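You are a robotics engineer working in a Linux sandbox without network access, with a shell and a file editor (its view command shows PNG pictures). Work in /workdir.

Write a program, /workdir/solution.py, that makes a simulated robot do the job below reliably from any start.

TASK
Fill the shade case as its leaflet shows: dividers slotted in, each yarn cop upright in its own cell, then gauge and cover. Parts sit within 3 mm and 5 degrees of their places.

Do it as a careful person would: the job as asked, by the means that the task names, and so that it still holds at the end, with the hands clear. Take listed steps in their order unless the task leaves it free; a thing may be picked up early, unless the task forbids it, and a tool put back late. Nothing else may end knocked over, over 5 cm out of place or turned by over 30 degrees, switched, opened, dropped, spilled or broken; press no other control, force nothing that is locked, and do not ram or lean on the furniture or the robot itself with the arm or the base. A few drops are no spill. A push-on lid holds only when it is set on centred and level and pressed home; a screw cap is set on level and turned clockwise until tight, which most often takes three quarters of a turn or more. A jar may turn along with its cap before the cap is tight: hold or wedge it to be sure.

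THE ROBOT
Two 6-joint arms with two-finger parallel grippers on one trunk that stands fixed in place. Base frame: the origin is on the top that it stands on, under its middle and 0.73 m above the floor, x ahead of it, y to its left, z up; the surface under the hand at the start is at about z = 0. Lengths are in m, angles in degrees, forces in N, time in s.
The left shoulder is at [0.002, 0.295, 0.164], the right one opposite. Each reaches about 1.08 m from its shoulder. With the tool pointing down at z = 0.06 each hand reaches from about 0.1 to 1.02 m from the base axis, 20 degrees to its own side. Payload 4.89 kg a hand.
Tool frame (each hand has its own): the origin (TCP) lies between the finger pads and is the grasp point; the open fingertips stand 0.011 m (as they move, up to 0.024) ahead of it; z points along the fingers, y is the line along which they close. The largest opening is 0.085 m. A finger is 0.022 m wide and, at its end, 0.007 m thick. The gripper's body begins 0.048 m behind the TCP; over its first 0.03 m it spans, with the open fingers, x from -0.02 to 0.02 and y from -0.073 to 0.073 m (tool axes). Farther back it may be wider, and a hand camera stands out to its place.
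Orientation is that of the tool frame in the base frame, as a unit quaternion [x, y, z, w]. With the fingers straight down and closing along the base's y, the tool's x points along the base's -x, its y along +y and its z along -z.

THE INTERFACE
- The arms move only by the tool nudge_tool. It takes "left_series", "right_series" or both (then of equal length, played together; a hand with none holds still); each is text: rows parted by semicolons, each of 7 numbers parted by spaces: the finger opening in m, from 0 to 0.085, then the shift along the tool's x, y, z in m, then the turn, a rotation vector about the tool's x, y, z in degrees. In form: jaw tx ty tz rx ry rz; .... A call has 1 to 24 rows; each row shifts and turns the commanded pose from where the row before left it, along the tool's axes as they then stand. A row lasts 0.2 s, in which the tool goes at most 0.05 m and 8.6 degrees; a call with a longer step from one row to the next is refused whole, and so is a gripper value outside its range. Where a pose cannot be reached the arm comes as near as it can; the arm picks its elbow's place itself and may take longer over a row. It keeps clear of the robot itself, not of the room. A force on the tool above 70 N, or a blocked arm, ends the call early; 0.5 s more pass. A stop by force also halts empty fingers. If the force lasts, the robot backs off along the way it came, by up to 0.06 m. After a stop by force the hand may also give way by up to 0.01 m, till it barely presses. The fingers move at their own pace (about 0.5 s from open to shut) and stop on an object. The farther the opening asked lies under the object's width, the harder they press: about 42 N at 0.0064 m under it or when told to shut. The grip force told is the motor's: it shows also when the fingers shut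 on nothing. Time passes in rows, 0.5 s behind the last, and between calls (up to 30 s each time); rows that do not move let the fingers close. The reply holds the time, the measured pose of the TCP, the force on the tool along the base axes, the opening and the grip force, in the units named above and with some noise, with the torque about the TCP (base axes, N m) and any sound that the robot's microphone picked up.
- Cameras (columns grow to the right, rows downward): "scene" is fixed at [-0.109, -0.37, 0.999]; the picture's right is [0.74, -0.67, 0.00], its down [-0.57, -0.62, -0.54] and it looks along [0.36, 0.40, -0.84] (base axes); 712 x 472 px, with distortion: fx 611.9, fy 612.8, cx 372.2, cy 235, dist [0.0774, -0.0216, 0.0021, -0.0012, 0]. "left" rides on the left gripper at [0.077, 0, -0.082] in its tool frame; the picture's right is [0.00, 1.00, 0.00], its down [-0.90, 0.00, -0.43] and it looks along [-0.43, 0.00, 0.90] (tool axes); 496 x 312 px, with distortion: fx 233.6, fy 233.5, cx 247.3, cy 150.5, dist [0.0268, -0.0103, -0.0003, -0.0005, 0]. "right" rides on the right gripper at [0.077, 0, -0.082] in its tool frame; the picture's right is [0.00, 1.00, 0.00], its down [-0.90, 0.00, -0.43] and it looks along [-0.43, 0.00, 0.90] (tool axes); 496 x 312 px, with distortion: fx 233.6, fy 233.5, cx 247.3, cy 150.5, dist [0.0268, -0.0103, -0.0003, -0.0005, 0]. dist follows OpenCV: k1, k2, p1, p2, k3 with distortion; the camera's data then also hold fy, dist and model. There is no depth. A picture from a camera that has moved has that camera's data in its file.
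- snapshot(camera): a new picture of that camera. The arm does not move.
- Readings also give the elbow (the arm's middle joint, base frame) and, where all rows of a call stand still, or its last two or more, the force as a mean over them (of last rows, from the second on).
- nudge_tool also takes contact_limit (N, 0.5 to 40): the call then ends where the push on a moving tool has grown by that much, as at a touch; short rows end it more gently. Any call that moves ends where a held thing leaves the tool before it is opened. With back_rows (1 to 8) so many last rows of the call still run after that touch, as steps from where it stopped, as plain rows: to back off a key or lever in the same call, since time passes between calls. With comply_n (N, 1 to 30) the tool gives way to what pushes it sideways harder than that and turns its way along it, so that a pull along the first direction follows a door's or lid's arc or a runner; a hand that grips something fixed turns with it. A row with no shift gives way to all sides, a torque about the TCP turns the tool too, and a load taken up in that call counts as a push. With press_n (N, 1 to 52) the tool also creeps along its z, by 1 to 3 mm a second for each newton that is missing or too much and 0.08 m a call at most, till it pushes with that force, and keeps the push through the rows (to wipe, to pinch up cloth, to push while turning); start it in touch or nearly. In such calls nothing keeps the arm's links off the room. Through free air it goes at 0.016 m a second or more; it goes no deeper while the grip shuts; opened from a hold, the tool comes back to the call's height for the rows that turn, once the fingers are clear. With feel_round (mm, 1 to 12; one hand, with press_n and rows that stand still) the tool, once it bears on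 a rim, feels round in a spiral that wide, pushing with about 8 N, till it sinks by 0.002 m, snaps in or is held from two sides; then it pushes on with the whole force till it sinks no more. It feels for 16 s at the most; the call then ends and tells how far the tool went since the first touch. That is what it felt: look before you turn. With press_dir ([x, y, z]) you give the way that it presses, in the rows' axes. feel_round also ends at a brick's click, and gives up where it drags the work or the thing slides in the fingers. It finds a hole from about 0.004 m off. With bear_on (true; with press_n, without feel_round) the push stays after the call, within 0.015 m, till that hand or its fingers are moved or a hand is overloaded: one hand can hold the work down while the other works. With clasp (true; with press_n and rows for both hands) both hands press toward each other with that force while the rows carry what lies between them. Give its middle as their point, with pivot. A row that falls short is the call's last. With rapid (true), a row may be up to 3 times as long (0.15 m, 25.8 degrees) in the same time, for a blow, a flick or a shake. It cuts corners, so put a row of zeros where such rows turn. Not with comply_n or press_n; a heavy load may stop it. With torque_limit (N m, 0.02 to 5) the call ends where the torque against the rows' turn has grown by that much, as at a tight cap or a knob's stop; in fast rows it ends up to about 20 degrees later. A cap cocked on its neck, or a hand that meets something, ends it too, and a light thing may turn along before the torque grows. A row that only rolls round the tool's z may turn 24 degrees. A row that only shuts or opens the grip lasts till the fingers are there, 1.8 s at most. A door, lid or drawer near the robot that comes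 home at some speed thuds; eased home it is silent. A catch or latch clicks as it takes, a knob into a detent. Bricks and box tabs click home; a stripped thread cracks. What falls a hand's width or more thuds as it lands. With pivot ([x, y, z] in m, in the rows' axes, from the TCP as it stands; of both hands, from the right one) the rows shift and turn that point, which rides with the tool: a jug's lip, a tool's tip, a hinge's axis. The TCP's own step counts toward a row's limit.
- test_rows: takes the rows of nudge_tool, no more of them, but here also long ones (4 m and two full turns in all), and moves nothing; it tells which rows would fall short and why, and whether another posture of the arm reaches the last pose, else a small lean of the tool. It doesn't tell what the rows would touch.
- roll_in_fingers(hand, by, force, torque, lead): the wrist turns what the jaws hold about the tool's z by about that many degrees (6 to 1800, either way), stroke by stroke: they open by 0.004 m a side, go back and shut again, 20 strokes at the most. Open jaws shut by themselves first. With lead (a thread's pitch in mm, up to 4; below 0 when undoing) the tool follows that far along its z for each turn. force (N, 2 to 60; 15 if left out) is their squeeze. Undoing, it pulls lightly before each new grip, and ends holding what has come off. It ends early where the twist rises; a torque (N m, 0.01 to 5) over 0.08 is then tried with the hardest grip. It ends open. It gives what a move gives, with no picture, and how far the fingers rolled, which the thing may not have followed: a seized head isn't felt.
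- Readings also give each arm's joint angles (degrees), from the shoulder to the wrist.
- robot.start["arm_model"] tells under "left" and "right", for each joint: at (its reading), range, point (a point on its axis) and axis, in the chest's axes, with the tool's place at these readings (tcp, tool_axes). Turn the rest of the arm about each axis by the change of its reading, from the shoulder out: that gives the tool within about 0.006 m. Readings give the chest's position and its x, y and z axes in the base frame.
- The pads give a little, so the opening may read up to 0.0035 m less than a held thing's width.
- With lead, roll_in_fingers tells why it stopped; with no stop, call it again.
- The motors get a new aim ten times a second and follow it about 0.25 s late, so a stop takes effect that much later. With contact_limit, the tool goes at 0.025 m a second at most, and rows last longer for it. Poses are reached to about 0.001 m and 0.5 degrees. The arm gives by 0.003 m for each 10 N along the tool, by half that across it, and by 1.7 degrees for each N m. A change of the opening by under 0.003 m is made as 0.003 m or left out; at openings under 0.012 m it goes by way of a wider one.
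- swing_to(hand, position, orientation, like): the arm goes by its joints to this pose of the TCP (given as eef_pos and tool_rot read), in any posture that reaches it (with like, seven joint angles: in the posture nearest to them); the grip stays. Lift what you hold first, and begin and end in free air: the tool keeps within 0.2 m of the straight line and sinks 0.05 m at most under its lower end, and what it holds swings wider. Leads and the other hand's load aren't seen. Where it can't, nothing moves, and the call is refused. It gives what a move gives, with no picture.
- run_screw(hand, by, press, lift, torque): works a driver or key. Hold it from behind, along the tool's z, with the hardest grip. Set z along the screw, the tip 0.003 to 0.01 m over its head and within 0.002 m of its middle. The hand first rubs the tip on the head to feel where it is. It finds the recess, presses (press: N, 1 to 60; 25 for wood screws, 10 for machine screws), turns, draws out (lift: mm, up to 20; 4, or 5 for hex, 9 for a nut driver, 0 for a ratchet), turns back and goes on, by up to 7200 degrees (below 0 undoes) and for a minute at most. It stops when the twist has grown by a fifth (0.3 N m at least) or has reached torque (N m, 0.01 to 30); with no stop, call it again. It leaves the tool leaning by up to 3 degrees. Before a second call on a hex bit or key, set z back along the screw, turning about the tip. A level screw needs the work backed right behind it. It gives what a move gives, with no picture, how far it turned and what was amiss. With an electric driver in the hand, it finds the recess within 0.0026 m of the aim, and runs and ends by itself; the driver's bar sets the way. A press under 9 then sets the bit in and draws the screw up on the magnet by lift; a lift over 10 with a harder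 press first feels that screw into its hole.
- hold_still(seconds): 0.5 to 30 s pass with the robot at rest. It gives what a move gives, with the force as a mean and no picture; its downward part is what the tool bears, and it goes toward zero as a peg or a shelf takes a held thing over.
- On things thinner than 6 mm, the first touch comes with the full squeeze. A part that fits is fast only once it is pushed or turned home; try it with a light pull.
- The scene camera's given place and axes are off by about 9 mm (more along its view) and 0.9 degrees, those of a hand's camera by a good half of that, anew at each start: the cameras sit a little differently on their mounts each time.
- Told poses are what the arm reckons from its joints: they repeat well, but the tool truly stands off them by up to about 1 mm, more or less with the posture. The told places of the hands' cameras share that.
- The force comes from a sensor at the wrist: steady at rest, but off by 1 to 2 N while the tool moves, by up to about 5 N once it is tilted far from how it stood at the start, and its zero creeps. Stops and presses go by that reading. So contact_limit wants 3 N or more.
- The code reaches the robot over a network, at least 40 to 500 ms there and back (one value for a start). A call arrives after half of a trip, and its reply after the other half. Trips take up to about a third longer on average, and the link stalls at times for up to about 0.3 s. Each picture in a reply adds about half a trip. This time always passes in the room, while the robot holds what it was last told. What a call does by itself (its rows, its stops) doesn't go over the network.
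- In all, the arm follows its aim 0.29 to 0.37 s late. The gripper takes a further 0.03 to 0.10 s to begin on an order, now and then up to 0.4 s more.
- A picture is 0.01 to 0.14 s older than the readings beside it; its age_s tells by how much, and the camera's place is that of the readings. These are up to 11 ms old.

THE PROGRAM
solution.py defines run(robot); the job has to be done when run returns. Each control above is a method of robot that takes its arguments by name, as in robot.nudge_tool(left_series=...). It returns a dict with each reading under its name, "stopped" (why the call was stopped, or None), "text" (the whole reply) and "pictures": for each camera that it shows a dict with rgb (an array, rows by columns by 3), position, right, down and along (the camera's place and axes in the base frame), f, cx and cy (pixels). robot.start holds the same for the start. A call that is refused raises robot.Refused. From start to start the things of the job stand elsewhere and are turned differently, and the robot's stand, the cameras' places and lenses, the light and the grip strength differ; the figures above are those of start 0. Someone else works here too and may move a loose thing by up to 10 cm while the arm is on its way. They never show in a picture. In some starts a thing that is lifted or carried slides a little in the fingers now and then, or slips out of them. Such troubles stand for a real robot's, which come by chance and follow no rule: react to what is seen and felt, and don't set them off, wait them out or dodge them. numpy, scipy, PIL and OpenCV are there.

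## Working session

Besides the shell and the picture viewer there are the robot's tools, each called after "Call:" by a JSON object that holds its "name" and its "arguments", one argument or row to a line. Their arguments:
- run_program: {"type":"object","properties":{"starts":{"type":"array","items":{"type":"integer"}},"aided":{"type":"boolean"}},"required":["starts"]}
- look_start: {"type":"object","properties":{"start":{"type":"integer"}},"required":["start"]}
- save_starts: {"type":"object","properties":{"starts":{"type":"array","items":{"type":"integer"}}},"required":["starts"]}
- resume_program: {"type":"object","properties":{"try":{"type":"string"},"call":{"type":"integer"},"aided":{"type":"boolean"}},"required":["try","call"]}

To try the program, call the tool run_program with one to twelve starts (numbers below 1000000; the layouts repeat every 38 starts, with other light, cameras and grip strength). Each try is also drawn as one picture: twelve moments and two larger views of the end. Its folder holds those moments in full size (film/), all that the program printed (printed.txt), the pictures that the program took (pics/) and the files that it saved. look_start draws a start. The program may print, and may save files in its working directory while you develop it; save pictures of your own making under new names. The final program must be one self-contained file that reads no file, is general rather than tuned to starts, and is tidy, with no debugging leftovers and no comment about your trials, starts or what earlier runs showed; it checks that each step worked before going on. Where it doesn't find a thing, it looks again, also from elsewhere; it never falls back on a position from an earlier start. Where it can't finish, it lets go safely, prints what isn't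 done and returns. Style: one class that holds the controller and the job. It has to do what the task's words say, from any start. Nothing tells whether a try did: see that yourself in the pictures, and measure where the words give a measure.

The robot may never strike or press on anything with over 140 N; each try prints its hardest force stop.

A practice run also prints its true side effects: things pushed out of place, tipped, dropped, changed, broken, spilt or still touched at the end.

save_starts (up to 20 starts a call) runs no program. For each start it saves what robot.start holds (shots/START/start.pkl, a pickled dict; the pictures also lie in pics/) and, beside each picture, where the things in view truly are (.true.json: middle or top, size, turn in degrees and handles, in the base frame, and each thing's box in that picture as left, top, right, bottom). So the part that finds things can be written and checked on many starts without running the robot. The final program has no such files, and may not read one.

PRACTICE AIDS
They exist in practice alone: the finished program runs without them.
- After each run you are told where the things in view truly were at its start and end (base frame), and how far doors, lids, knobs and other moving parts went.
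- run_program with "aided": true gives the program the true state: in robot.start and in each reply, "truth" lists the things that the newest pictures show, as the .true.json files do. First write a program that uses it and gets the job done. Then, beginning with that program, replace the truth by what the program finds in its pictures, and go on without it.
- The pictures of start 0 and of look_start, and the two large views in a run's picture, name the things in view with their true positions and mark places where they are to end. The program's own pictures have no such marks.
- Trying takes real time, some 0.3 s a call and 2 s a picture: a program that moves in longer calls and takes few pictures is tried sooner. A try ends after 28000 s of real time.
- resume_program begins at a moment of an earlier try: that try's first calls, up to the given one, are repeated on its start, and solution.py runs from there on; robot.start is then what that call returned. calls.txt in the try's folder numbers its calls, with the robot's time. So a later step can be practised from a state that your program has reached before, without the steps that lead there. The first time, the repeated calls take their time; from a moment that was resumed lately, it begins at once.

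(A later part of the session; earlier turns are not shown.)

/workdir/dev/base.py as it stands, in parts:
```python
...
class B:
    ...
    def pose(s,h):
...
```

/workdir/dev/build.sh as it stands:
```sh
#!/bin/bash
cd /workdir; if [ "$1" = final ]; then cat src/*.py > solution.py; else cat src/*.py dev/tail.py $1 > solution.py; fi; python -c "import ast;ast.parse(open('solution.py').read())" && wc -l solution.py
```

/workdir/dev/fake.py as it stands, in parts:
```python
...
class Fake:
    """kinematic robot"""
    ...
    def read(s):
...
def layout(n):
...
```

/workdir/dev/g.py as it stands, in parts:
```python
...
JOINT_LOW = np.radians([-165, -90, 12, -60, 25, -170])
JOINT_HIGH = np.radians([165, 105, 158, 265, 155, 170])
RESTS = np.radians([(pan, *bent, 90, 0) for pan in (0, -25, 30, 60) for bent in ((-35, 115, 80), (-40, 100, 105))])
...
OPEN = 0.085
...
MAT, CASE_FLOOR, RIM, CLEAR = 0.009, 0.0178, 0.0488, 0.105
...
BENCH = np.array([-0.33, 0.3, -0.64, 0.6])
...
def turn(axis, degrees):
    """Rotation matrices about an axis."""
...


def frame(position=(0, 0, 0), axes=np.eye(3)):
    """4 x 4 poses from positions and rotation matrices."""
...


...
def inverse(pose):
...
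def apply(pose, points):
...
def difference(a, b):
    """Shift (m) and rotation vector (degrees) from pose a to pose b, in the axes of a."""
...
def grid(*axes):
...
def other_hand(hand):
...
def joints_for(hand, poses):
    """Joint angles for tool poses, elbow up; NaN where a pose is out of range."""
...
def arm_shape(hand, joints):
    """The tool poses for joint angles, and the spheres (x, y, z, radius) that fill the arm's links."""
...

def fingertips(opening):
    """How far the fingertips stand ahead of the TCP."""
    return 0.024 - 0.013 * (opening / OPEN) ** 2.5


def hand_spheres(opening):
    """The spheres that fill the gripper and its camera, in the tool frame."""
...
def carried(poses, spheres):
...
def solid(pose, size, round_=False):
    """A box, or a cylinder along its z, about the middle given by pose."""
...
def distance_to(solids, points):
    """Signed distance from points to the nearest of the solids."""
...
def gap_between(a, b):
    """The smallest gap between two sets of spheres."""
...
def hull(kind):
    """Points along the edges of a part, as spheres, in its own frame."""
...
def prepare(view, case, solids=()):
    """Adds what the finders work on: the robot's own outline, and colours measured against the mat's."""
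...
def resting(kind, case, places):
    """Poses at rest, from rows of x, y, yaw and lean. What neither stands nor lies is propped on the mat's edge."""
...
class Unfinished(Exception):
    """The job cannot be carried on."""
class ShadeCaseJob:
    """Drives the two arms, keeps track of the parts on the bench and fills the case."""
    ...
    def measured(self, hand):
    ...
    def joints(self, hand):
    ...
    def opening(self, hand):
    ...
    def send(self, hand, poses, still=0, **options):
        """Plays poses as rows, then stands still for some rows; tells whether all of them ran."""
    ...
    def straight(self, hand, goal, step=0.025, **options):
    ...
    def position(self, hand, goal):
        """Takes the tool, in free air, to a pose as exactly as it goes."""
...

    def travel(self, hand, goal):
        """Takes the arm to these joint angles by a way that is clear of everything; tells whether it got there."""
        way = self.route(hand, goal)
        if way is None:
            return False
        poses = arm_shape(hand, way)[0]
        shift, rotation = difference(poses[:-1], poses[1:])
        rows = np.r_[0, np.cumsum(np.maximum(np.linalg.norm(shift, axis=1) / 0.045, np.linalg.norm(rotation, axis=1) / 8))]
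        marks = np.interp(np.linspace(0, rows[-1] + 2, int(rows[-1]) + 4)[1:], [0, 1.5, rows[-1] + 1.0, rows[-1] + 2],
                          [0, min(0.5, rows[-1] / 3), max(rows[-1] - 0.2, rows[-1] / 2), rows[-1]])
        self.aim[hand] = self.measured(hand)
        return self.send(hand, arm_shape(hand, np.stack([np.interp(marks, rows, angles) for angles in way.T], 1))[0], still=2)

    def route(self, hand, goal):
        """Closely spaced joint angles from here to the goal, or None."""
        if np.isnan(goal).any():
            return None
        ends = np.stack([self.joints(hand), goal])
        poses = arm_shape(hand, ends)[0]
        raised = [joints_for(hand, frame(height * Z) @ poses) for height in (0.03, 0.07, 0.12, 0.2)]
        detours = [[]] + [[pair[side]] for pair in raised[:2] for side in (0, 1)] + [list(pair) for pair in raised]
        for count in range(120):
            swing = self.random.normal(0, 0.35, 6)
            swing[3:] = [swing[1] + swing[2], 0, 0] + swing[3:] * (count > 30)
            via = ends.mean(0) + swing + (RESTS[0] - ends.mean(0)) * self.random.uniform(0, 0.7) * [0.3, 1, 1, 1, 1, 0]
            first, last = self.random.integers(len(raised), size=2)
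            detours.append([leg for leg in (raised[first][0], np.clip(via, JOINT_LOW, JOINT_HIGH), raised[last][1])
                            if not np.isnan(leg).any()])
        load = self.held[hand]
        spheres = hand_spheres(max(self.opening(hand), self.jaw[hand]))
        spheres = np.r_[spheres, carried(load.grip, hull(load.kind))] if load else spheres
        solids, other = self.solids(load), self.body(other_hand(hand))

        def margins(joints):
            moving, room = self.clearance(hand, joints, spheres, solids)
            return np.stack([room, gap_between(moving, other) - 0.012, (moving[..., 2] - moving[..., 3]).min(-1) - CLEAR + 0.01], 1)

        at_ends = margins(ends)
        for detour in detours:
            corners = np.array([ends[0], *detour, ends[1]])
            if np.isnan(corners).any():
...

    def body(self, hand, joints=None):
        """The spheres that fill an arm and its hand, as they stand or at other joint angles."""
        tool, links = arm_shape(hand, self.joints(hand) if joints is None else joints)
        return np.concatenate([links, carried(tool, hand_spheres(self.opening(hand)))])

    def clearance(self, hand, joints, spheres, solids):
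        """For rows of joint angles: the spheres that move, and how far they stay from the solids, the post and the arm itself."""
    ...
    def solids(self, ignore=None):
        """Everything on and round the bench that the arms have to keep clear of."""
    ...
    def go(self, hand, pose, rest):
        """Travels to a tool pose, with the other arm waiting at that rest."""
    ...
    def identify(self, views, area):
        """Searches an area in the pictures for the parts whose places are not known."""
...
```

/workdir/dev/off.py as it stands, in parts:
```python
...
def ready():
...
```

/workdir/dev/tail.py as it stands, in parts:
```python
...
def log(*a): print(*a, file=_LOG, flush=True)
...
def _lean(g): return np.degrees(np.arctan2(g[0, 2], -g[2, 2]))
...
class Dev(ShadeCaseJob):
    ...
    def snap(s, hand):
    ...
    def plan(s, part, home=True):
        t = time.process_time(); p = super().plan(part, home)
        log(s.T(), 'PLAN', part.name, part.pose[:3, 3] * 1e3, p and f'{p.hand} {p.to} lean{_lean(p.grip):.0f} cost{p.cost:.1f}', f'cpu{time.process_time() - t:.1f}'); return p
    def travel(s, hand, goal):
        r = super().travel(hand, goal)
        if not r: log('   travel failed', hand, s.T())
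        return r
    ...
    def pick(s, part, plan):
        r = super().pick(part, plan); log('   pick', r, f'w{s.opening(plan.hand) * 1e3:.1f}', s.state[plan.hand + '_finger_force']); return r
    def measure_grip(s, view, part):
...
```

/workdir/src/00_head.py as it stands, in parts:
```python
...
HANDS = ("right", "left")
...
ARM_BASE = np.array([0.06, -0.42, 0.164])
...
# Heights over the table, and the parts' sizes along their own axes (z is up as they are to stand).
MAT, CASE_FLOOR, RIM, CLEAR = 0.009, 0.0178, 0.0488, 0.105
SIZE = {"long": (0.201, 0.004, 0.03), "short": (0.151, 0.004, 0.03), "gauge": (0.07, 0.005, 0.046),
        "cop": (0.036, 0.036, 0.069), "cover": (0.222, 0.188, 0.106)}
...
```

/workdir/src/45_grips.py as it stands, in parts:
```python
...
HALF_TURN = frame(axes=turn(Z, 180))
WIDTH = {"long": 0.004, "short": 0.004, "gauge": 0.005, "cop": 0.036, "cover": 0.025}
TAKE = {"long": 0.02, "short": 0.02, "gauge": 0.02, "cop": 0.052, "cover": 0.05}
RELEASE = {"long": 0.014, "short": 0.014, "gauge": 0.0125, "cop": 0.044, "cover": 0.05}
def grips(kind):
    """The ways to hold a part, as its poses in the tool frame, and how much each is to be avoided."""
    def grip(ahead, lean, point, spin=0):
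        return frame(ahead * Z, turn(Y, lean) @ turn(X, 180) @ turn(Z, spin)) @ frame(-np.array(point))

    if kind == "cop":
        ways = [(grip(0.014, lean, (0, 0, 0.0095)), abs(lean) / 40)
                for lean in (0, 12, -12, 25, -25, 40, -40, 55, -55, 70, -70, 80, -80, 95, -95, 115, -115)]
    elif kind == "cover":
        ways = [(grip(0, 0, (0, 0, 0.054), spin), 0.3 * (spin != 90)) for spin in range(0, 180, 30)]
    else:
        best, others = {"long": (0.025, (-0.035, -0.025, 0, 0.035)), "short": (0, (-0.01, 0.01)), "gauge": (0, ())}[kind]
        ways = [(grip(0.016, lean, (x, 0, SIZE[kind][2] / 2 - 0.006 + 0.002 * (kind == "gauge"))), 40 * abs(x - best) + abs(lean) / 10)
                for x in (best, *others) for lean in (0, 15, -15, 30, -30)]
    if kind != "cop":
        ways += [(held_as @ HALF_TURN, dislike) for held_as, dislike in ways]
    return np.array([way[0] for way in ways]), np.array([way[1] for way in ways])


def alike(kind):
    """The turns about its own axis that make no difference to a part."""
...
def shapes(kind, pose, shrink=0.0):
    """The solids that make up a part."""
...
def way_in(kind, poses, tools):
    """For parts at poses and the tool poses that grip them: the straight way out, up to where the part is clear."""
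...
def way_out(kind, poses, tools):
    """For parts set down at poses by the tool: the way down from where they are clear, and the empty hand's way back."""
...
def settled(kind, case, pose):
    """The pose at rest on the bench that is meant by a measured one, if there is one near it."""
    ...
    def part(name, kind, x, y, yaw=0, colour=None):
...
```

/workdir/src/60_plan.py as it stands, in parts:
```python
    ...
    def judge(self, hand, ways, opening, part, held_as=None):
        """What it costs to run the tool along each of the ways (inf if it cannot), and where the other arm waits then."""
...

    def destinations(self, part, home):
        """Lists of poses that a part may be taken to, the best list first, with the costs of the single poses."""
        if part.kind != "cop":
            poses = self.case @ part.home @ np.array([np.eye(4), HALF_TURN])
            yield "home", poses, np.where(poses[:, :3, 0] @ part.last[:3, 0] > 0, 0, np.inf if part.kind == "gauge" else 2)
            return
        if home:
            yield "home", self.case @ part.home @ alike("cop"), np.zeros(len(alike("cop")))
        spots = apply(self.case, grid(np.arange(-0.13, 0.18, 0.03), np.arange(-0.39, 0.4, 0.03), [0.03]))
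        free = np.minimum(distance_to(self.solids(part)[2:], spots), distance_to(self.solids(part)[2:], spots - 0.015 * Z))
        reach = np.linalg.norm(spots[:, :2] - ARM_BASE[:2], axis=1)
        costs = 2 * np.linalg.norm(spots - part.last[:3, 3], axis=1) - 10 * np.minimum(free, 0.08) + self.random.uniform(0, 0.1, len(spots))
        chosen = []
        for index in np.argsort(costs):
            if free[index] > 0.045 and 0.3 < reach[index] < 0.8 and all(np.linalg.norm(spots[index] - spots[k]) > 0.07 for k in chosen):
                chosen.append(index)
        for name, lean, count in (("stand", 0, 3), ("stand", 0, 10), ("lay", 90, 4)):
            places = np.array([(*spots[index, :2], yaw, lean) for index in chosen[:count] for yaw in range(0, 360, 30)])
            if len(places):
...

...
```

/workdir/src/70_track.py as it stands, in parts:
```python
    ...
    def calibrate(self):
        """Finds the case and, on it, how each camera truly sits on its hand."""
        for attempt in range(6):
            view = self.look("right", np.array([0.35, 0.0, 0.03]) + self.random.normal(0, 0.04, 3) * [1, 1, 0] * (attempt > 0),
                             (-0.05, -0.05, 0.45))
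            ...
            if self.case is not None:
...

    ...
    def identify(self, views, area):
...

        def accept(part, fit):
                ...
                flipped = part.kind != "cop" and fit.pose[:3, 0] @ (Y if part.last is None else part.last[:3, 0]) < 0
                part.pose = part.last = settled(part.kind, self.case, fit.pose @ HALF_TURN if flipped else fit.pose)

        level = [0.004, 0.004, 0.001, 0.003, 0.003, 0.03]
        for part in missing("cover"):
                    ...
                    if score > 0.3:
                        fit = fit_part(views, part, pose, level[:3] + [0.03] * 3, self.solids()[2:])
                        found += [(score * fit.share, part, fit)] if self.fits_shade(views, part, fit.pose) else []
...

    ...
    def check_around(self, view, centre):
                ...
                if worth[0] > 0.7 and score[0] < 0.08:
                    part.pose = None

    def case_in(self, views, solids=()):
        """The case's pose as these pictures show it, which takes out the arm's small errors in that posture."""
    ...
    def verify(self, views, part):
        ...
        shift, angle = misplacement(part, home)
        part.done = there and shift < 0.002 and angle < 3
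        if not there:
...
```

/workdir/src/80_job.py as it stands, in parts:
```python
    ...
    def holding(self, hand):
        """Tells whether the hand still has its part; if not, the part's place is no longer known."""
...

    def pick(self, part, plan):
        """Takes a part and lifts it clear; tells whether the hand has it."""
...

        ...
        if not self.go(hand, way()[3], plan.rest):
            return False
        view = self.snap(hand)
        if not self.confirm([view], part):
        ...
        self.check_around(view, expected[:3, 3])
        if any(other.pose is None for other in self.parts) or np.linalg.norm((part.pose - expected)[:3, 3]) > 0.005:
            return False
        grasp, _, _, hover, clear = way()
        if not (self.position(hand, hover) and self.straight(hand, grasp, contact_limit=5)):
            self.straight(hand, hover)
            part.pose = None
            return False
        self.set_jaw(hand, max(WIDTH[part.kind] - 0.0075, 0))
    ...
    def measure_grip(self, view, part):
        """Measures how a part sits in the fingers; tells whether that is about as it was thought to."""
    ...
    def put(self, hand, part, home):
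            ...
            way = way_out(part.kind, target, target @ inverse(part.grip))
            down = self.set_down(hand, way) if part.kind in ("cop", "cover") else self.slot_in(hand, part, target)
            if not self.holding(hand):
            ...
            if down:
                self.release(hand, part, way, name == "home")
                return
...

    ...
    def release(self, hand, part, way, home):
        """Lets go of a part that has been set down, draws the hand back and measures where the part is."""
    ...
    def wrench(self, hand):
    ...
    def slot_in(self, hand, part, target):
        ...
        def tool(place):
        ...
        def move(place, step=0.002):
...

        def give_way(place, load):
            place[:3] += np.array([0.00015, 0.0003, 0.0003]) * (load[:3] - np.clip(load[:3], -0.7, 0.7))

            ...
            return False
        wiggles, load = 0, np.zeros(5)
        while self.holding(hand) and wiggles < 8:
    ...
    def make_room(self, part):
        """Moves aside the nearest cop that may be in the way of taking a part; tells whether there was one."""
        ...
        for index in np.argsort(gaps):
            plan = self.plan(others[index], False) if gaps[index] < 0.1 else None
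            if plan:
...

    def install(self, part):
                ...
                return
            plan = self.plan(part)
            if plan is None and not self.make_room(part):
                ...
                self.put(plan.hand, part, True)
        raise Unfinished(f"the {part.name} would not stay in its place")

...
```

```bash
cd /workdir && python - <<'EOF'
def sub(f,a,b):
    s=open(f).read(); assert a in s,(f,a); open(f,'w').write(s.replace(a,b,1))
def cut(f,a,b,new):
    s=open(f).read(); i=s.index(a); k=s.index(b,i) if b else len(s); open(f,'w').write(s[:i]+new+s[k:])
sub('src/00_head.py','0.009, 0.0178, 0.0488, 0.105','0.009, 0.017, 0.0488, 0.105')
f='src/45_grips.py'
sub(f,'''        ways = [(grip(0.014, lean, (0, 0, 0.0095)), abs(lean) / 40)
''','''        ways = [(grip(0.014, lean, (0, 0, 0.0095)) if abs(lean) < 30 else grip(0.016, lean, (0, 0, 0.013)), abs(lean) / 40)
''')
f='src/60_plan.py'
cut(f,'    def destinations(',None,'''    def takes(self, hand, part, poses, held_as):
        """What it costs to take a part that is at each of the poses with each of the grips, and the other arm's rest."""
        tools = poses @ inverse(held_as)
        costs, rests = np.full(tools.shape[:-2], np.inf), np.zeros(tools.shape[:-2], int)
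        steep = (-tools[..., 2, 2] > 0.45) & (np.abs(tools[..., 2, 1]) < 0.55)
        poses, held_as = (np.broadcast_to(values, tools.shape)[steep] for values in (poses, held_as))
        costs[steep], rests[steep] = self.judge(hand, way_in(part.kind, poses, tools[steep]), TAKE[part.kind], part, held_as)
        return costs + 3 * np.abs(tools[..., 2, 1]), rests

    def puts(self, hand, part, poses, held_as):
        """What it costs to set a part down at each of the poses with each of the grips, and the other arm's rest."""
        tools = poses @ inverse(held_as)
        return self.judge(hand, way_out(part.kind, np.broadcast_to(poses, tools.shape), tools), RELEASE[part.kind], part)

    def destinations(self, part, home):
        """Lists of poses that a part may be taken to, the best list first, with the costs of the single poses."""
        if part.kind != "cop":
            poses = self.case @ part.home @ np.array([np.eye(4), HALF_TURN])
            yield "home", poses, np.where(poses[:, :3, 0] @ part.last[:3, 0] > 0, 0, np.inf if part.kind == "gauge" else 2)
            return
        if home:
            yield "home", self.case @ part.home @ alike("cop"), np.zeros(len(alike("cop")))
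        spots = apply(self.case, grid(np.arange(-0.14, 0.18, 0.02), np.arange(-0.39, 0.4, 0.02), [0.022]))
        free = distance_to(self.solids(part)[2:], spots)
        reach, moved = (np.linalg.norm(spots[:, :2] - point[:2], axis=1) for point in (ARM_BASE, part.last[:, 3]))
        costs = 2.5 + moved + 2 * (moved < 0.1) - 20 * np.minimum(free, 0.1) + self.random.uniform(0, 0.2, len(spots))
        chosen = []
        for index in np.argsort(costs):
            if free[index] > 0.045 and 0.3 < reach[index] < 0.85 and all(np.linalg.norm(spots[index] - spots[k]) > 0.07 for k in chosen):
                chosen.append(index)
        if not chosen:
            return
        places = np.array([(*spots[index, :2], yaw, 0) for index in chosen[:8] for yaw in range(0, 360, 30)])
        costs = np.repeat(costs[chosen[:8]], 12)
        yield "stand", resting("cop", self.case, places), costs + 3
        poses = resting("cop", self.case, places + (0, 0, 0, 90))[:, None] @ alike("cop")[[6, 18]]
        held_as = grips("cop")[0]
        onward = held_as[(-held_as[:, 2, 2] > 0.5) & (-held_as[:, 2, 2] < 0.8)][:, None, None]
        further = np.min([self.takes(hand, part, poses, onward)[0].min((0, 2)) for hand in HANDS], 0)
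        yield "lay", poses.reshape(-1, 4, 4), np.repeat(costs + np.minimum(further, 6) + 4, 2)

    def plan(self, part, home=True):
        """Ways to take a part such that it can be set down at its place or else somewhere handier, the best first."""
        held_as, dislike = grips(part.kind)
        takes, plans = {}, []
        for name, targets, target_costs in self.destinations(part, home):
            for hand in HANDS:
                handicap = 0.7 * (hand == "left")
                if hand not in takes:
                    takes[hand] = self.takes(hand, part, part.pose @ alike(part.kind), held_as[:, None])
                costs, rests = takes[hand]
                least = costs.min(1) + dislike + handicap
                for grip in np.argsort(least):
                    if least[grip] + target_costs.min() >= min([plan.cost + 1 for plan in plans] + [99]):
                        break
                    put = (target_costs + self.puts(hand, part, targets, held_as[grip])[0]).min()
                    plans += [Record(cost=costs[grip, way] + dislike[grip] + handicap + put, hand=hand, to=name, grip=held_as[grip],
                                     turned=alike(part.kind)[way], rest=rests[grip, way]) for way in np.argsort(costs[grip])[:2]]
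            if min([plan.cost for plan in plans] + [99]) < 5:
                break
        return sorted((plan for plan in plans if np.isfinite(plan.cost)), key=lambda plan: plan.cost)[:8]

    def plan_put(self, hand, part, home):
        """Places to set the held part down at, the best first."""
        plans = []
        for name, poses, costs in self.destinations(part, home):
            more, rests = self.puts(hand, part, poses, part.grip)
            plans += [Record(cost=costs[k] + more[k], to=name, target=poses[k], rest=rests[k]) for k in np.argsort(costs + more)[:5]]
            if min(plan.cost for plan in plans) < 4:
                break
        return sorted((plan for plan in plans if np.isfinite(plan.cost)), key=lambda plan: plan.cost)
''')
f='src/80_job.py'
cut(f,'    def pick(','        view = self.snap(hand)','''    def pick(self, part, plans):
        """Takes a part by the first of the plans that can be reached and lifts it clear; returns the hand that has it."""
        def way():
            return way_in(part.kind, part.pose @ plan.turned, part.pose @ plan.turned @ inverse(plan.grip))

        for plan in plans:
            self.jaw[plan.hand] = TAKE[part.kind]
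            if self.go(plan.hand, way()[3], plan.rest):
                break
        else:
            return None
        hand, expected = plan.hand, part.pose
''')
sub(f,'''> 0.005:
            return False
        grasp''','''> 0.005:
            return None
        grasp''')
sub(f,'''            part.pose = None
            return False
''','''            part.pose = None
            return None
''')
sub(f,'''            self.straight(hand, hover)
        return self.holding(hand)
''','''            self.straight(hand, hover)
        return hand if self.holding(hand) else None
''')
cut(f,'        for attempt in range(6):\n            for name','            down = self.set_down','''        for _ in range(6):
            arrived = False
            for plan in self.plan_put(hand, part, home):
                arrived = self.go(hand, way_out(part.kind, plan.target, plan.target @ inverse(part.grip))[0], plan.rest)
                if arrived or not self.holding(hand):
                    break
            if not self.holding(hand):
                return
            if not arrived:
                continue
            view, target = self.snap(hand), plan.target
            if not self.measure_grip(view, part):
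                continue
            if plan.to == "home":
                target = self.case_in([view], shapes(part.kind, view.tool @ part.grip)) @ inverse(self.case) @ target
            way = way_out(part.kind, target, target @ inverse(part.grip))
''')
sub(f,'self.release(hand, part, way, name == "home")','self.release(hand, part, way, plan.to == "home")')
cut(f,'        def give_way(','        wiggles, load','''        def give_way(load):
            place[:3] += np.array([0.00015, 0.0003, 0.0003]) * (load[:3] - np.clip(load[:3], [-1.2, -0.6, -0.6], [1.2, 0.6, 0.6]))

        def lower(end):
            swings, load = [0.0015, -0.0015, 0.0025, -0.0025, 0.0035, -0.0035, 0.005, -0.005], np.zeros(5)
            while load[3:].sum() > 2.2 or place[3 + end] > -0.0039:
                if load[3:].sum() <= 2.2:
                    place[3 + end:] -= 0.0013 if place[3 + end] < 0.002 else place[3 + end]
                elif swings and self.holding(hand):
                    place[1 + end] = swings.pop(0)
                    load = move(place, 0.001)
                else:
                    return False
                give_way(load)
                load = move(place)
            return True

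        def push_on():
            while place[0] < 0.008 and move(place)[0] > -2.5:
                place[0] += 0.0011

        def find_groove():
            for swing in (0.0025, 0.004, 0.006):
                push_on()
                plus, minus = (move(np.r_[place[0], side, place[2:]], 0.001)[1:3].sum() for side in (swing, -swing))
                if minus - plus > 6:
                    place[1] = swing * np.clip((minus + plus) / (minus - plus), -1, 1)
                    return True
            return False

        place = np.array([-0.006, 0, 0, 0.003, 0.015])
        if not (self.straight(hand, frame(0.01 * Z) @ tool(place), 0.015)
                and self.straight(hand, tool(place), contact_limit=4) and self.position(hand, tool(place))):
            return False
        self.send(hand, self.aim[hand][None], still=2)
        unloaded = self.wrench(hand)
        if not lower(0):
            return False
        place[0] += 0.003
        if part.kind != "gauge" and not find_groove():
            return False
        push_on()
        place[0] -= 0.0008
        if not lower(1):
            return False
''')
sub(f,'            give_way(place, load)\n','            give_way(load)\n')
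cut(f,'            plan = self.plan(others','        return False','''            plans = self.plan(others[index], False) if gaps[index] < 0.1 else []
            if plans:
                hand = self.pick(others[index], plans)
                if hand:
                    self.put(hand, others[index], False)
                return True
''')
cut(f,'            plan = self.plan(part)','        raise Unfinished(f"the {part.name} would','''            plans = self.plan(part)
            if not plans and not self.make_room(part):
                raise Unfinished(f"the {part.name} cannot be reached")
            hand = self.pick(part, plans)
            if hand:
                self.put(hand, part, True)
''')
f='src/70_track.py'
sub(f,'''                part.pose = part.last = settled(part.kind, self.case, fit.pose @ HALF_TURN if flipped else fit.pose)''',
'''                pose = fit.pose @ HALF_TURN if flipped else fit.pose
                part.pose = part.last = settled(part.kind, self.case, pose) if part.kind == "cop" else pose''')
sub(f,'level = [0.004, 0.004, 0.001, 0.003, 0.003, 0.03]','level = [0.004, 0.004, 0.0004, 0.002, 0.002, 0.03]')
sub(f,'level[:3] + [0.03] * 3','[0.004, 0.004, 0.001] + [0.03] * 3 if kind == "cop" else level')
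sub(f,'shift < 0.002 and','shift < (0.002 if part.kind == "cop" else 0.0025) and')
f='dev/tail.py'
sub(f,'''p and f'{p.hand} {p.to} lean{_lean(p.grip):.0f} cost{p.cost:.1f}',''','''[f'{q.hand} {q.to} lean{_lean(q.grip):.0f} cost{q.cost:.1f}' for q in p[:1]],''')
sub(f,'''log('   pick', r, f'w{s.opening(plan.hand) * 1e3:.1f}', s.state[plan.hand + '_finger_force'])''','''log('   pick', r, r and f'w{s.opening(r) * 1e3:.1f} lean{_lean(part.grip):.0f}')''')
EOF
cat > dev/t_plan.py <<'EOF'
from fake import *
t0=time.time(); from collections import Counter; cnt=Counter()
sign=int(sys.argv[2])
for n in eval(sys.argv[1]):
    C,T=layout(n); r=Fake(); j=ShadeCaseJob(r); j.case=frame(C); out=[]
    for p,(x,y,z,a) in zip(j.parts[:5]+j.parts[-2:],[(-.0806,.28,.026,90),(-.1306,.28,.026,90),(.0644,-.16,.026,0),(.0644,-.2,.026,0),(.0644,-.24,.026,0),(-.0256,.3,.032,90),(.114,.275,.062,90)]): p.pose=frame(C+(x,y,z),turn(Z,a))
    for p in j.parts:
        for t in T:
            if p.kind=='cop' and t['name'].startswith(p.colour):
                p.pose=frame(t['centre'],turn(Z,t['yaw'])@turn(X,90))if t['tilt']>45 else frame(t['centre'])
                if t['tilt']>45:
                    want=(-X if abs(p.pose[0,2])>.7 else -Y)*sign
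                    if p.pose[:3,2]@want<0: p.pose=p.pose@frame(axes=turn(X,180))
                p.pose=settled('cop',j.case,p.pose)
    for p in j.parts:
        if p.pose is None: p.pose=j.case@p.home; p.done=True; continue
        seq=[]; p0=p.pose
        for k in range(4):
            p.last=p.pose; pls=j.plan(p)
            if not pls: seq.append('NONE'); break
            for i,pl in enumerate(pls):
                h=pl.hand; pose=p.pose@pl.turned; w=way_in(p.kind,pose,pose@inverse(pl.grip)); j.jaw[h]=TAKE[p.kind]
                ok=j.go(h,w[3],pl.rest)
                if ok: break
            if p.kind not in('cop','cover'): j.racks.append(solid(p.pose @ frame((0, 0, 0.003 - SIZE[p.kind][2] / 2)), (SIZE[p.kind][0], 0.024, 0.018)))
            r.q[h]=joints_for(h,w[4]); r.w[h]=j.jaw[h]=WIDTH[p.kind]; j.state=r.read(); j.held[h]=p; p.grip=pl.grip; p.pose=None; j.rest[h]=None
            for i2,q in enumerate(j.plan_put(h,p,True)):
                t=q.target; w=way_out(p.kind,t,t@inverse(pl.grip)); ok2=j.go(h,w[0],q.rest)
                if ok2: break
            r.q[h]=joints_for(h,w[-1]); j.state=r.read(); j.held[h]=None; p.pose=t
            lean=np.degrees(np.arctan2(pl.grip[0,2],-pl.grip[2,2]))
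            seq.append(f"{h[0]}{q.to[0]}{lean:.0f}/{pl.cost:.1f}"+(f'#{i}'*(i>0) if ok else '!go')+(f'##{i2}'*(i2>0) if ok2 else '!put')); cnt[h[0]+q.to]+=1
            if q.to=='home': break
        s=' '.join(seq)
        if 'NONE' in s or '!' in s or '#' in s or len(seq)>2 or (len(sys.argv)>3 and p0[2,2]<.5): out.append(f"{p.name.split()[0]}({p0[0,3]:.2f},{p0[1,3]:.2f},{'lie' if p0[2,2]<.5 else 'up'}) {s}")
        p.pose=j.case@p.home; p.done=True
    if out: print(n,r.rows,out,flush=True)
print(cnt,time.time()-t0)
EOF
cd dev; python -c "import off"; (OMP_NUM_THREADS=1 python t_plan.py "[0,2,5,6]" 1 v > /tmp/a.txt 2>&1 &  OMP_NUM_THREADS=1 python t_plan.py "[0,2,5,6]" -1 v > /tmp/b.txt 2>&1; wait); cat /tmp/a.txt /tmp/b.txt
```

```text
0 547 ['red(0.40,-0.41,lie) rl115/9.3 rh-55/2.7']
2 622 ['orange(0.20,-0.35,up) rh-40/1.6##3', 'yellow(0.44,-0.45,lie) rl-115/9.0 rh-40/2.2', 'purple(0.12,-0.02,lie) rl-115/8.4 lh55/3.2##1']
5 490 ['red(0.42,-0.49,lie) rl-95/8.2 rh-40/1.7', 'green(0.07,-0.20,lie) rh-55/4.8!go!put']
6 535 ['right(0.42,-0.20,up) NONE', 'orange(0.13,0.04,lie) rl-95/8.1 rh-55/2.6']
Counter({'rhome': 69, 'rlay': 5, 'lhome': 2}) 52.104997634887695
0 499 ['red(0.40,-0.41,lie) rh-55/5.2']
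2 482 ['orange(0.20,-0.35,up) rh-40/1.6##3', 'yellow(0.44,-0.45,lie) rh70/3.0', 'purple(0.12,-0.02,lie) rh-55/2.9']
5 531 ['red(0.42,-0.49,lie) rh55/5.0', 'green(0.07,-0.20,lie) rh70/5.9']
6 487 ['right(0.42,-0.20,up) NONE', 'orange(0.13,0.04,lie) rh-55/3.1']
Counter({'rhome': 70, 'lhome': 1}) 39.33938980102539
```

```bash
cd /workdir/dev && cat > t_r.py <<'EOF'
import off,sys
from off import *
import g
_route=g.ShadeCaseJob.route
def route(self,hand,goal):
    w=_route(self,hand,goal)
    if w is None and not np.isnan(goal).any():
        ends=np.stack([self.joints(hand),goal]); load=self.held[hand]
        spheres = hand_spheres(max(self.opening(hand), self.jaw[hand]))
        spheres = np.r_[spheres, carried(load.grip, hull(load.kind))] if load else spheres
        solids, other = self.solids(load), self.body(other_hand(hand))
        J=np.linspace(*ends,9)
        moving, room = self.clearance(hand, J, spheres, solids)
        M=np.stack([room, gap_between(moving, other) - 0.012, (moving[..., 2] - moving[..., 3]).min(-1) - CLEAR + 0.01], 0)
        print('FAIL',hand,load and load.name,np.degrees(ends).round().tolist(),'other',self.rest[other_hand(hand)]); print((M*1e3).round())
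    return w
g.ShadeCaseJob.route=route
exec(open('t_plan.py').read())
EOF
python t_r.py "[2,5]" 1 2>&1 | head -60
```

```text
FAIL right orange cop [[44.0, -17.0, 133.0, 86.0, 118.0, 141.0], [34.0, 5.0, 135.0, 180.0, 83.0, -8.0]] other 1
[[ 14.  30.  21.   1.  20.   6.  21.  34.  28.]
 [311. 293. 272. 262. 261. 269. 284. 281. 281.]
 [ 10. -15. -31. -41. -44. -40. -30. -14.  10.]]
FAIL right orange cop [[44.0, -17.0, 133.0, 86.0, 118.0, 141.0], [41.0, 7.0, 133.0, 179.0, 97.0, 8.0]] other 1
[[ 14.  28.  25.  13.  28.  16.  24.  39.  28.]
 [311. 294. 273. 259. 253. 255. 262. 274. 268.]
 [ 10. -11. -25. -33. -35. -32. -23. -10.  10.]]
FAIL right orange cop [[44.0, -17.0, 133.0, 86.0, 118.0, 141.0], [28.0, 4.0, 135.0, 175.0, 70.0, -26.0]] other 1
[[ 14.  30.  18. -10.  15.   2.  19.  32.  28.]
 [311. 293. 273. 266. 270. 284. 290. 291. 297.]
 [ 10. -17. -35. -45. -48. -44. -33. -16.  10.]]
FAIL left purple cop [[69.0, 32.0, 94.0, 155.0, 111.0, 34.0], [62.0, 31.0, 85.0, 78.0, 134.0, -43.0]] other 0
[[ 90.  78.  62.  41.  34.  36.  37.  30.  28.]
 [ 18.  41.  34.  31.  24.  18.  12.   5.   1.]
 [ 10.  -8. -22. -33. -38. -37. -28. -12.  10.]]
2 622 ['orange(0.20,-0.35,up) rh-40/1.6##3', 'purple(0.12,-0.02,lie) rl-115/8.4 lh55/3.2##1']
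FAIL right None [[31.0, -1.0, 123.0, 122.0, 90.0, -14.0], [125.0, -5.0, 135.0, 98.0, 130.0, -46.0]] other 5
[[ 36.  40.  15.  21.  -0. -43.  30.  46.  18.]
 [225. 178. 174. 214. 211. 237. 272. 311. 359.]
 [ 21.   8.  -2.  -8. -11. -10.  -6.   1.  10.]]
FAIL right None [[31.0, -1.0, 123.0, 122.0, 90.0, -14.0], [126.0, -5.0, 134.0, 96.0, 130.0, 135.0]] other 5
[[ 36.  45.  15.  20. -15. -43.  28.  45.  17.]
 [225. 177. 172. 213. 213. 234. 269. 312. 361.]
 [ 21.   8.  -3. -10. -14. -13.  -8.   2.  10.]]
FAIL right None [[31.0, -1.0, 123.0, 122.0, 90.0, -14.0], [106.0, -10.0, 134.0, 101.0, 121.0, 105.0]] other 5
[[ 36.  38.  33.  19.  19.  -0. -35.  11.  24.]
 [225. 183. 166. 181. 222. 225. 242. 269. 302.]
 [ 21.  14.   7.   2.  -1.  -2.  -0.   3.  10.]]
FAIL right None [[31.0, -1.0, 123.0, 122.0, 90.0, -14.0], [106.0, -10.0, 134.0, 101.0, 121.0, -75.0]] other 5
[[ 36.  35.  33.  32.  31.   5. -35.  11.  24.]
 [225. 183. 166. 181. 220. 228. 247. 268. 302.]
 [ 21.  14.   9.   7.   6.   8.   8.   8.  10.]]
FAIL right green cop [[106.0, -10.0, 133.0, 101.0, 121.0, -75.0], [67.0, 33.0, 80.0, 73.0, 131.0, 142.0]] other 5
[[ 24.  11. -43. -57. -38.  14.  54.  62.  28.]
 [301. 254. 215. 161. 129.  97.  86.  98. 115.]
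 [ 10.  24.  37.  42.  38.  31.  22.  14.  10.]]
FAIL right green cop [[106.0, -10.0, 133.0, 101.0, 121.0, -75.0], [69.0, 28.0, 91.0, 89.0, 138.0, 128.0]] other 5
[[ 24.  14. -33. -64. -52. -14.  34.  60.  28.]
 [301. 256. 223. 172. 144. 112.  92.  88. 105.]
 [ 10.  22.  33.  36.  32.  25.  18.  12.  10.]]
FAIL right green cop [[106.0, -10.0, 133.0, 101.0, 121.0, -75.0], [71.0, 23.0, 103.0, 111.0, 144.0, 108.0]] other 5
[[ 24.  15. -24. -68. -50. -27.   1.  41.  28.]
 [301. 257. 229. 180. 151. 131. 110.  98. 101.]
 [ 10.  18.  27.  28.  23.  17.  12.   8.  10.]]
FAIL right green cop [[106.0, -10.0, 133.0, 101.0, 121.0, -75.0], [71.0, 20.0, 114.0, 140.0, 145.0, 83.0]] other 5
[[ 24.  15. -18. -59. -64. -36.  -8.  14.  28.]
 [301. 256. 225. 182. 152. 147. 132. 124. 121.]
 [ 10.  13.  18.  16.  11.   6.   4.   4.  10.]]
FAIL right green cop [[106.0, -10.0, 133.0, 101.0, 121.0, -75.0], [64.0, 38.0, 70.0, 62.0, 123.0, 153.0]] other 5
[[ 24.   8. -51. -64. -14.  30.  57.  63.  28.]
 [301. 251. 206. 151. 115.  88.  93. 104. 118.]
 [ 10.  26.  40.  45.  42.  34.  25.  15.  10.]]
5 490 ['green(0.07,-0.20,lie) rh-55/4.8!go!put']
Counter({'rhome': 35, 'rlay': 3, 'lhome': 1}) 31.585190057754517
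```

```bash
cd /workdir && cat > dev/ed.py <<'EOF'
import os; os.chdir('/workdir')
def sub(f,a,b):
    s=open(f).read(); assert a in s,(f,a); open(f,'w').write(s.replace(a,b,1))
def cut(f,a,b,new):
    s=open(f).read(); i=s.index(a); k=s.index(b,i) if b else len(s); open(f,'w').write(s[:i]+new+s[k:])
HEAD,GEOM,IMG,CASE,LOOKS,KIT,GRIPS,MOTION,PLAN,TRACK,JOB=['src/'+f for f in sorted(os.listdir('src'))][:11]; TAIL='dev/tail.py'
EOF
cd dev && python - <<'EOF'
from ed import *
cut(MOTION,'    def travel(','    def body(','''    def travel(self, hand, goal):
        """Takes the arm to these joint angles by a way that is clear of everything; tells whether it got there."""
        corners = None if np.isnan(goal).any() else self.route(hand, goal)
        if corners is None:
            return False
        legs = []
        for way in map(joint_line, corners, corners[1:]):
            poses = arm_shape(hand, way)[0]
            shift, rotation = difference(poses[:-1], poses[1:])
            rows = np.r_[0, np.cumsum(np.maximum(np.linalg.norm(shift, axis=1) / 0.045, np.linalg.norm(rotation, axis=1) / 8))]
            marks = np.interp(np.linspace(0, rows[-1] + 2, int(rows[-1]) + 4)[1:], [0, 1.5, rows[-1] + 1.0, rows[-1] + 2],
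                              [0, min(0.5, rows[-1] / 3), max(rows[-1] - 0.2, rows[-1] / 2), rows[-1]])
            legs.append(np.stack([np.interp(marks, rows, angles) for angles in way.T], 1))
        self.aim[hand] = self.measured(hand)
        return self.send(hand, arm_shape(hand, np.concatenate(legs))[0], still=2)

    def route(self, hand, goal):
        """The corners, as joint angles, of a way from here to the goal that keeps clear of everything, or None."""
        ends, load = np.stack([self.joints(hand), goal]), self.held[hand]
        spheres = hand_spheres(max(self.opening(hand), self.jaw[hand]))
        spheres = np.r_[spheres, carried(load.grip, hull(load.kind))] if load else spheres
        solids, other = self.solids(load), self.body(other_hand(hand))

        def margins(joints):
            moving, room = self.clearance(hand, joints, spheres, solids)
            return np.stack([room, gap_between(moving, other) - 0.012, (moving[..., 2] - moving[..., 3]).min(-1) - CLEAR + 0.01], 1)

        def free(joints):
            gone = np.linalg.norm(arm_shape(hand, joints)[0][:, :3, 3] - end_poses[:, None, :3, 3], axis=-1)
            needed = np.minimum((at_ends[:, None] + gone[..., None] * [0.1, 0.1, 0.5]).min(0), 0.015) - 0.004
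            return (margins(joints) > needed).all(1)

        def reaches(a, b):
            return free(joint_line(a, b)[::5]).all() and free(joint_line(a, b)).all()

        def grow(tree, towards):
            branch = min(tree, key=lambda branch: np.linalg.norm((branch[-1] - towards) * JOINT_WEIGHTS))
            line = joint_line(branch[-1], towards)
            blocked = next((k for k in range(0, len(line), 6) if not free(line[k:k + 6]).all()), None)
            if blocked != 0:
                tree.append(branch + [towards if blocked is None else line[blocked - 2]])
            return blocked is None

        end_poses, at_ends = arm_shape(hand, ends)[0], margins(ends)
        raised = [joints_for(hand, frame(height * Z) @ end_poses) for height in (0.03, 0.07, 0.15)]
        for detour in [[]] + [[pair[side]] for pair in raised[:2] for side in (0, 1)] + [list(pair) for pair in raised]:
            corners = [ends[0], *detour, ends[1]]
            if np.isfinite(corners).all() and all(map(reaches, corners, corners[1:])):
                return corners
        trees = [[ends[0]]], [[ends[1]]]
        for count in range(400):
            near, far = trees[count % 2], trees[1 - count % 2]
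            swing, size = self.random.normal(0, 0.35, 6), len(near)
            swing[3:] += [swing[1] + swing[2], 0, 0]
            middle = ends[0] + (ends[1] - ends[0]) * self.random.uniform(0, 1, 6)
            grow(near, np.clip(middle + swing + (RESTS[0] - middle) * self.random.uniform(0, 0.5) * [0, 1, 1, 1, 1, 0], JOINT_LOW, JOINT_HIGH))
            if len(near) > size and grow(far, near[-1][-1]):
                rest, corners = trees[0][-1] + trees[1][-1][-2::-1], [ends[0]]
                while len(rest) > 1:
                    rest = rest[next(k for k in range(len(rest) - 1, 0, -1) if k == 1 or reaches(rest[0], rest[k])):]
                    corners.append(rest[0])
                return corners
        return None

''')
sub(GEOM,'def fingertips(','''def joint_line(a, b):
    """Closely spaced joint angles from a to b."""
    return np.linspace(a, b, int(np.abs((b - a) * JOINT_WEIGHTS).max() / 0.08) + 2)


def fingertips(''')
sub(HEAD,'RESTS =','JOINT_WEIGHTS = np.array([3, 3, 3, 1.5, 1.5, 1])\nRESTS =')
EOF
python -c "import off"; (OMP_NUM_THREADS=1 python t_plan.py "range(0,38,1)" 1 > /tmp/a.txt 2>&1 &  OMP_NUM_THREADS=1 python t_plan.py "range(0,38,1)" -1 > /tmp/b.txt 2>&1; wait); cat /tmp/a.txt /tmp/b.txt
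```

```text
1 842 ['green(0.12,-0.18,lie) rh-55/5.1!go!put']
4 682 ['red(0.07,-0.18,lie) rh-40/1.7!go']
5 622 ['green(0.07,-0.20,lie) rh-40/3.4##3']
6 585 ['right(0.42,-0.20,up) NONE']
8 717 ['right(0.42,-0.15,up) NONE']
14 684 ['right(0.42,-0.20,up) NONE', 'pink(0.13,-0.26,lie) NONE']
15 671 ['teal(0.13,-0.23,lie) NONE']
21 765 ['right(0.42,-0.20,up) NONE']
26 459 ['right(0.42,-0.20,up) NONE']
28 545 ['teal(0.12,-0.17,lie) rh-55/5.9!go!put', 'black(0.12,-0.29,lie) NONE']
32 633 ['green(0.13,-0.32,lie) NONE']
33 556 ['orange(0.13,-0.27,lie) NONE']
36 535 ['brown(0.12,-0.29,lie) NONE']
Counter({'rhome': 648, 'rlay': 50, 'lhome': 26, 'llay': 21, 'rstand': 2}) 466.37169337272644
6 529 ['right(0.42,-0.20,up) NONE']
8 576 ['right(0.42,-0.15,up) NONE']
14 671 ['right(0.42,-0.20,up) NONE']
15 575 ['teal(0.13,-0.23,lie) NONE']
21 708 ['right(0.42,-0.20,up) NONE']
26 419 ['right(0.42,-0.20,up) NONE']
Counter({'rhome': 644, 'lhome': 35, 'rlay': 7, 'rstand': 1}) 360.9190137386322
```

```bash
cd /workdir/dev && cat > t_id.py <<'EOF'
from fake import *
D=ready(); t0=time.time()
for d in D[int(sys.argv[1])::2]:
    j=ShadeCaseJob(Fake()); j.case=d['case']
    V=[v for v in d['views'] if v.tag in('find','cop','kit')]
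    for v in V: prepare(v,j.case,j.solids()[2:])
    j.identify(V,np.repeat(j.case[:2,3],2)+BENCH); out=[]
    for p in j.parts:
        if p.pose is None: out.append(p.name+' MISSING'); continue
        if p.kind=='cop':
            t=d['T'].get(p.colour); e=np.linalg.norm(p.pose[:3,3]-t['centre'])*1e3 if t else 0
            if e>3: out.append(f'{p.colour} ERR {e:.0f}')
            if p.pose[2,2]<.95: out.append(f'({p.pose[0,3]:.2f},{p.pose[1,3]:.2f})->{np.degrees(np.arctan2(p.pose[1,2],p.pose[0,2])):.0f}'+(f' z{p.pose[2,2]:.2f}' if abs(p.pose[2,2])>.01 else ''))
    print(d['n'],out,(np.array([p.pose[2,3] for p in j.parts if p.kind!='cop' and p.pose is not None])*1e3).round(),flush=True)
print(time.time()-t0)
EOF
(OMP_NUM_THREADS=1 python t_id.py 0 > /tmp/a.txt 2>&1 &  OMP_NUM_THREADS=1 python t_id.py 1 > /tmp/b.txt 2>&1; wait); cat /tmp/a.txt /tmp/b.txt
python - <<'EOF'
from fake import *
for n in (6,8,26):
    C,T=layout(n); print(n,C,[(t['name'][:6],((np.array(t['centre'])-C)*1e3).round().tolist()) for t in T if 'short' in t['name'] or np.hypot(*(np.array(t['centre'])-C-(.0644,-.24,0))[:2])<.09])
EOF
```

```text
0 ['(0.40,-0.40)->-92', '(0.51,-0.39)->-90'] [26. 26. 26. 25. 25. 32. 63.]
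5 ['(0.42,-0.49)->-91', '(0.08,-0.19)->-177'] [26. 26. 26. 26. 25. 32. 63.]
12 ['(0.22,-0.45)->-88', '(0.42,-0.45)->-92'] [25. 25. 26. 26. 26. 32. 62.]
14 ['front long divider MISSING', '(0.13,-0.26)->177', '(0.50,-0.44)->-92', '(0.37,-0.45)->-90', 'brown ERR 3', '(0.30,-0.45)->-88'] [26. 25. 25. 25. 32. 62.]
20 ['(0.13,0.13)->178', '(0.24,-0.49)->-90', '(0.13,-0.20)->177'] [25. 25. 26. 25. 25. 32. 62.]
23 ['(0.19,-0.33)->27', 'brown cop MISSING', '(0.08,-0.12)->178'] [25. 25. 26. 25. 25. 32. 62.]
29 ['(0.20,-0.45)->-91', '(0.39,-0.45)->-93', '(0.48,-0.45)->-93'] [26. 25. 25. 25. 25. 32. 62.]
35 [] [25. 25. 25. 26. 26. 32. 63.]
55.26512384414673
2 ['(0.44,-0.44)->-94', '(0.13,-0.02)->-179', 'grey ERR 9', '(0.20,0.13)->-57 z0.94'] [26. 26. 26. 26. 26. 32. 63.]
6 ['(0.13,0.04)->178', '(0.16,-0.37)->176 z0.93'] [25. 25. 26. 26. 26. 32. 62.]
13 ['(0.26,-0.54)->-88', '(0.46,-0.55)->-85', '(0.07,-0.12)->-175', '(0.07,-0.25)->179'] [25. 26. 26. 25. 25. 32. 62.]
19 ['(0.14,-0.13)->-180', '(0.14,-0.07)->180', '(0.35,-0.55)->-87', '(0.49,-0.54)->-89', '(0.18,-0.55)->-90'] [26. 26. 26. 26. 26. 32. 62.]
21 ['(0.13,-0.22)->178', '(0.14,-0.10)->-178', '(0.48,-0.44)->-86'] [26. 26. 26. 26. 26. 32. 63.]
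28 ['(0.12,-0.17)->176', '(0.33,-0.44)->-91', 'black cop MISSING'] [26. 26. 26. 26. 26. 32. 62.]
32 ['(0.13,-0.32)->-179', '(0.13,-0.10)->-178', '(0.13,-0.23)->-175'] [26. 26. 26. 26. 26. 32. 63.]
36 ['(0.14,0.08)->176', '(0.13,-0.29)->-177', '(0.39,-0.44)->-94'] [25. 25. 26. 26. 26. 32. 62.]
54.51651859283447
6 [0.36 0.04 0.  ] [('short ', [64.0, -160.0, 26.0]), ('short ', [64.0, -200.0, 26.0]), ('short ', [64.0, -240.0, 26.0]), ('grey y', [55.0, -276.0, 44.0])]
8 [0.36 0.09 0.  ] [('short ', [64.0, -160.0, 26.0]), ('short ', [64.0, -200.0, 26.0]), ('short ', [64.0, -240.0, 26.0]), ('blue y', [139.0, -284.0, 44.0]), ('brown ', [64.0, -290.0, 44.0])]
26 [0.36 0.04 0.  ] [('short ', [64.0, -160.0, 26.0]), ('short ', [64.0, -200.0, 26.0]), ('short ', [64.0, -240.0, 26.0]), ('yellow', [58.0, -283.0, 44.0])]
```

```bash
cd /workdir/dev && cat > t_rest.py <<'EOF'
from fake import *
j=ShadeCaseJob(Fake()); j.case=frame((.3556,.09,0))
for q in [(60,0,60,30),(60,0,75,60),(60,-5,50,20),(85,0,50,20),(85,0,40,40),(45,-10,80,60),(45,-10,95,80),(45,-10,70,30),(60,0,90,45),(75,0,70,20),(-60,5,60,30),(0,-35,115,80)]:
    Q=np.radians([(*q,90,0)]); mv,m=j.clearance('right',Q,hand_spheres(OPEN),j.solids()); T=arm_shape('right',Q[0])[0]
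    print(q,m*1e3,T[:3,3],T[:3,2],'low',(mv[0,20:,2]-mv[0,20:,3]).min().round(2),'top',mv[0,:,2].max().round(2))
print(j.rests('right'))
EOF
python t_rest.py; python - <<'EOF'
import pickle,numpy as np
for n in (0,1,2,3,4,5):
    d=pickle.load(open(f'/workdir/shots/{n}/start.pkl','rb')); print(np.round(d['pictures']['scene']['position'],2),d['right_joint angles'],d['left_joint angles'])
print([ (j['range']) for j in d['arm_model']['right']['joints']] if 'joints' in d['arm_model']['right'] else d['arm_model']['right'])
EOF
```

```text
(60, 0, 60, 30) [46.] [ 0.1  -0.09  0.53] [-0.25 -0.43 -0.87] low 0.51 top 0.8
(60, 0, 75, 60) [46.] [0.15 0.   0.43] [-0.13 -0.22 -0.97] low 0.42 top 0.7
(60, -5, 50, 20) [13.92] [ 0.06 -0.16  0.6 ] [-0.21 -0.37 -0.91] low 0.59 top 0.87
(85, 0, 50, 20) [37.74] [-0.05 -0.14  0.58] [-0.04 -0.5  -0.87] low 0.57 top 0.85
(85, 0, 40, 40) [25.65] [-0.04 -0.06  0.65] [-0.  0. -1.] low 0.64 top 0.91
(45, -10, 80, 60) [-2.04] [ 0.21 -0.08  0.46] [-0.12 -0.12 -0.98] low 0.45 top 0.72
(45, -10, 95, 80) [-2.04] [ 0.24 -0.05  0.37] [-0.06 -0.06 -1.  ] low 0.35 top 0.63
(45, -10, 70, 30) [-2.04] [ 0.13 -0.16  0.52] [-0.35 -0.35 -0.87] low 0.51 top 0.79
(60, 0, 90, 45) [46.] [ 0.09 -0.1   0.35] [-0.35 -0.61 -0.71] low 0.33 top 0.6
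(75, 0, 70, 20) [41.18] [-0.01 -0.15  0.49] [-0.2  -0.74 -0.64] low 0.48 top 0.74
(-60, 5, 60, 30) [-299.62] [ 0.34 -0.64  0.5 ] [-0.29  0.5  -0.82] low 0.48 top 0.77
(0, -35, 115, 80) [37.] [ 0.3  -0.29  0.34] [ 0.  0. -1.] low 0.33 top 0.6
[np.int64(0), np.int64(1)]
[-0.11 -0.37  1.  ] [-9.4, -16.8, 0.0, 116.4, 99.7, 90.0, -9.3] [24.9, 16.5, 0.0, 71.0, 87.6, 90.3, 25.2]
[0.11 0.92 0.47] [-23.7, -28.3, 0.0, 122.9, 94.6, 90.0, -23.8] [23.8, 15.4, 0.0, 79.5, 95.0, 90.0, 23.8]
[0.09 0.81 0.65] [-12.5, -19.8, 0.0, 115.6, 95.9, 90.0, -12.4] [17.9, 8.7, 0.0, 80.1, 88.8, 90.0, 17.9]
[0.   0.96 0.4 ] [-34.1, -34.7, 0.0, 116.0, 81.5, 90.1, -34.0] [41.7, 8.7, 0.0, 85.9, 94.7, 90.0, 41.7]
[ 0.   -0.22  1.08] [-30.0, -31.5, 0.0, 110.2, 78.7, 90.0, -30.0] [29.0, 21.5, 0.0, 70.8, 92.2, 90.0, 29.0]
[0.09 0.1  1.1 ] [0.4, 14.6, 0.0, 84.4, 99.0, 90.0, 0.4] [22.7, 14.1, 0.0, 80.0, 94.1, 90.0, 22.7]
{'at': [0.41, 14.59, 0.0, 84.38, 98.95, 90.01, 0.37], 'range': [[-170.0, 170.0], [-95.0, 112.0], [0.0, 0.0], [2.0, 164.0], [-66.0, 273.0], [-170.0, 170.0], [-175.0, 175.0]], 'point': [[0.06, -0.42, 0.0], [0.059, -0.282, 0.0], [0.059, -0.282, 0.0], [0.167, -0.4122, 0.4113], [0.5542, -0.4095, 0.3502], [0.5533, -0.2825, 0.3502], [0.6533, -0.2818, 0.2502]], 'axis': [[0.0, 0.0, 1.0], [-0.0072, 1.0, 0.0], [0.0, 0.0, 0.0], [-0.0072, 1.0, 0.0], [0.0072, -1.0, 0.0], [-1.0, -0.0072, 0.0003], [-0.0003, -0.0001, -1.0]], 'slides': [False, False, False, False, False, False, False], 'tcp': [0.6532, -0.2818, 0.1081], 'tool_axes': [[-1.0, -0.0008, 0.0003], [-0.0008, 1.0, -0.0001], [-0.0003, -0.0001, -1.0]]}
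```

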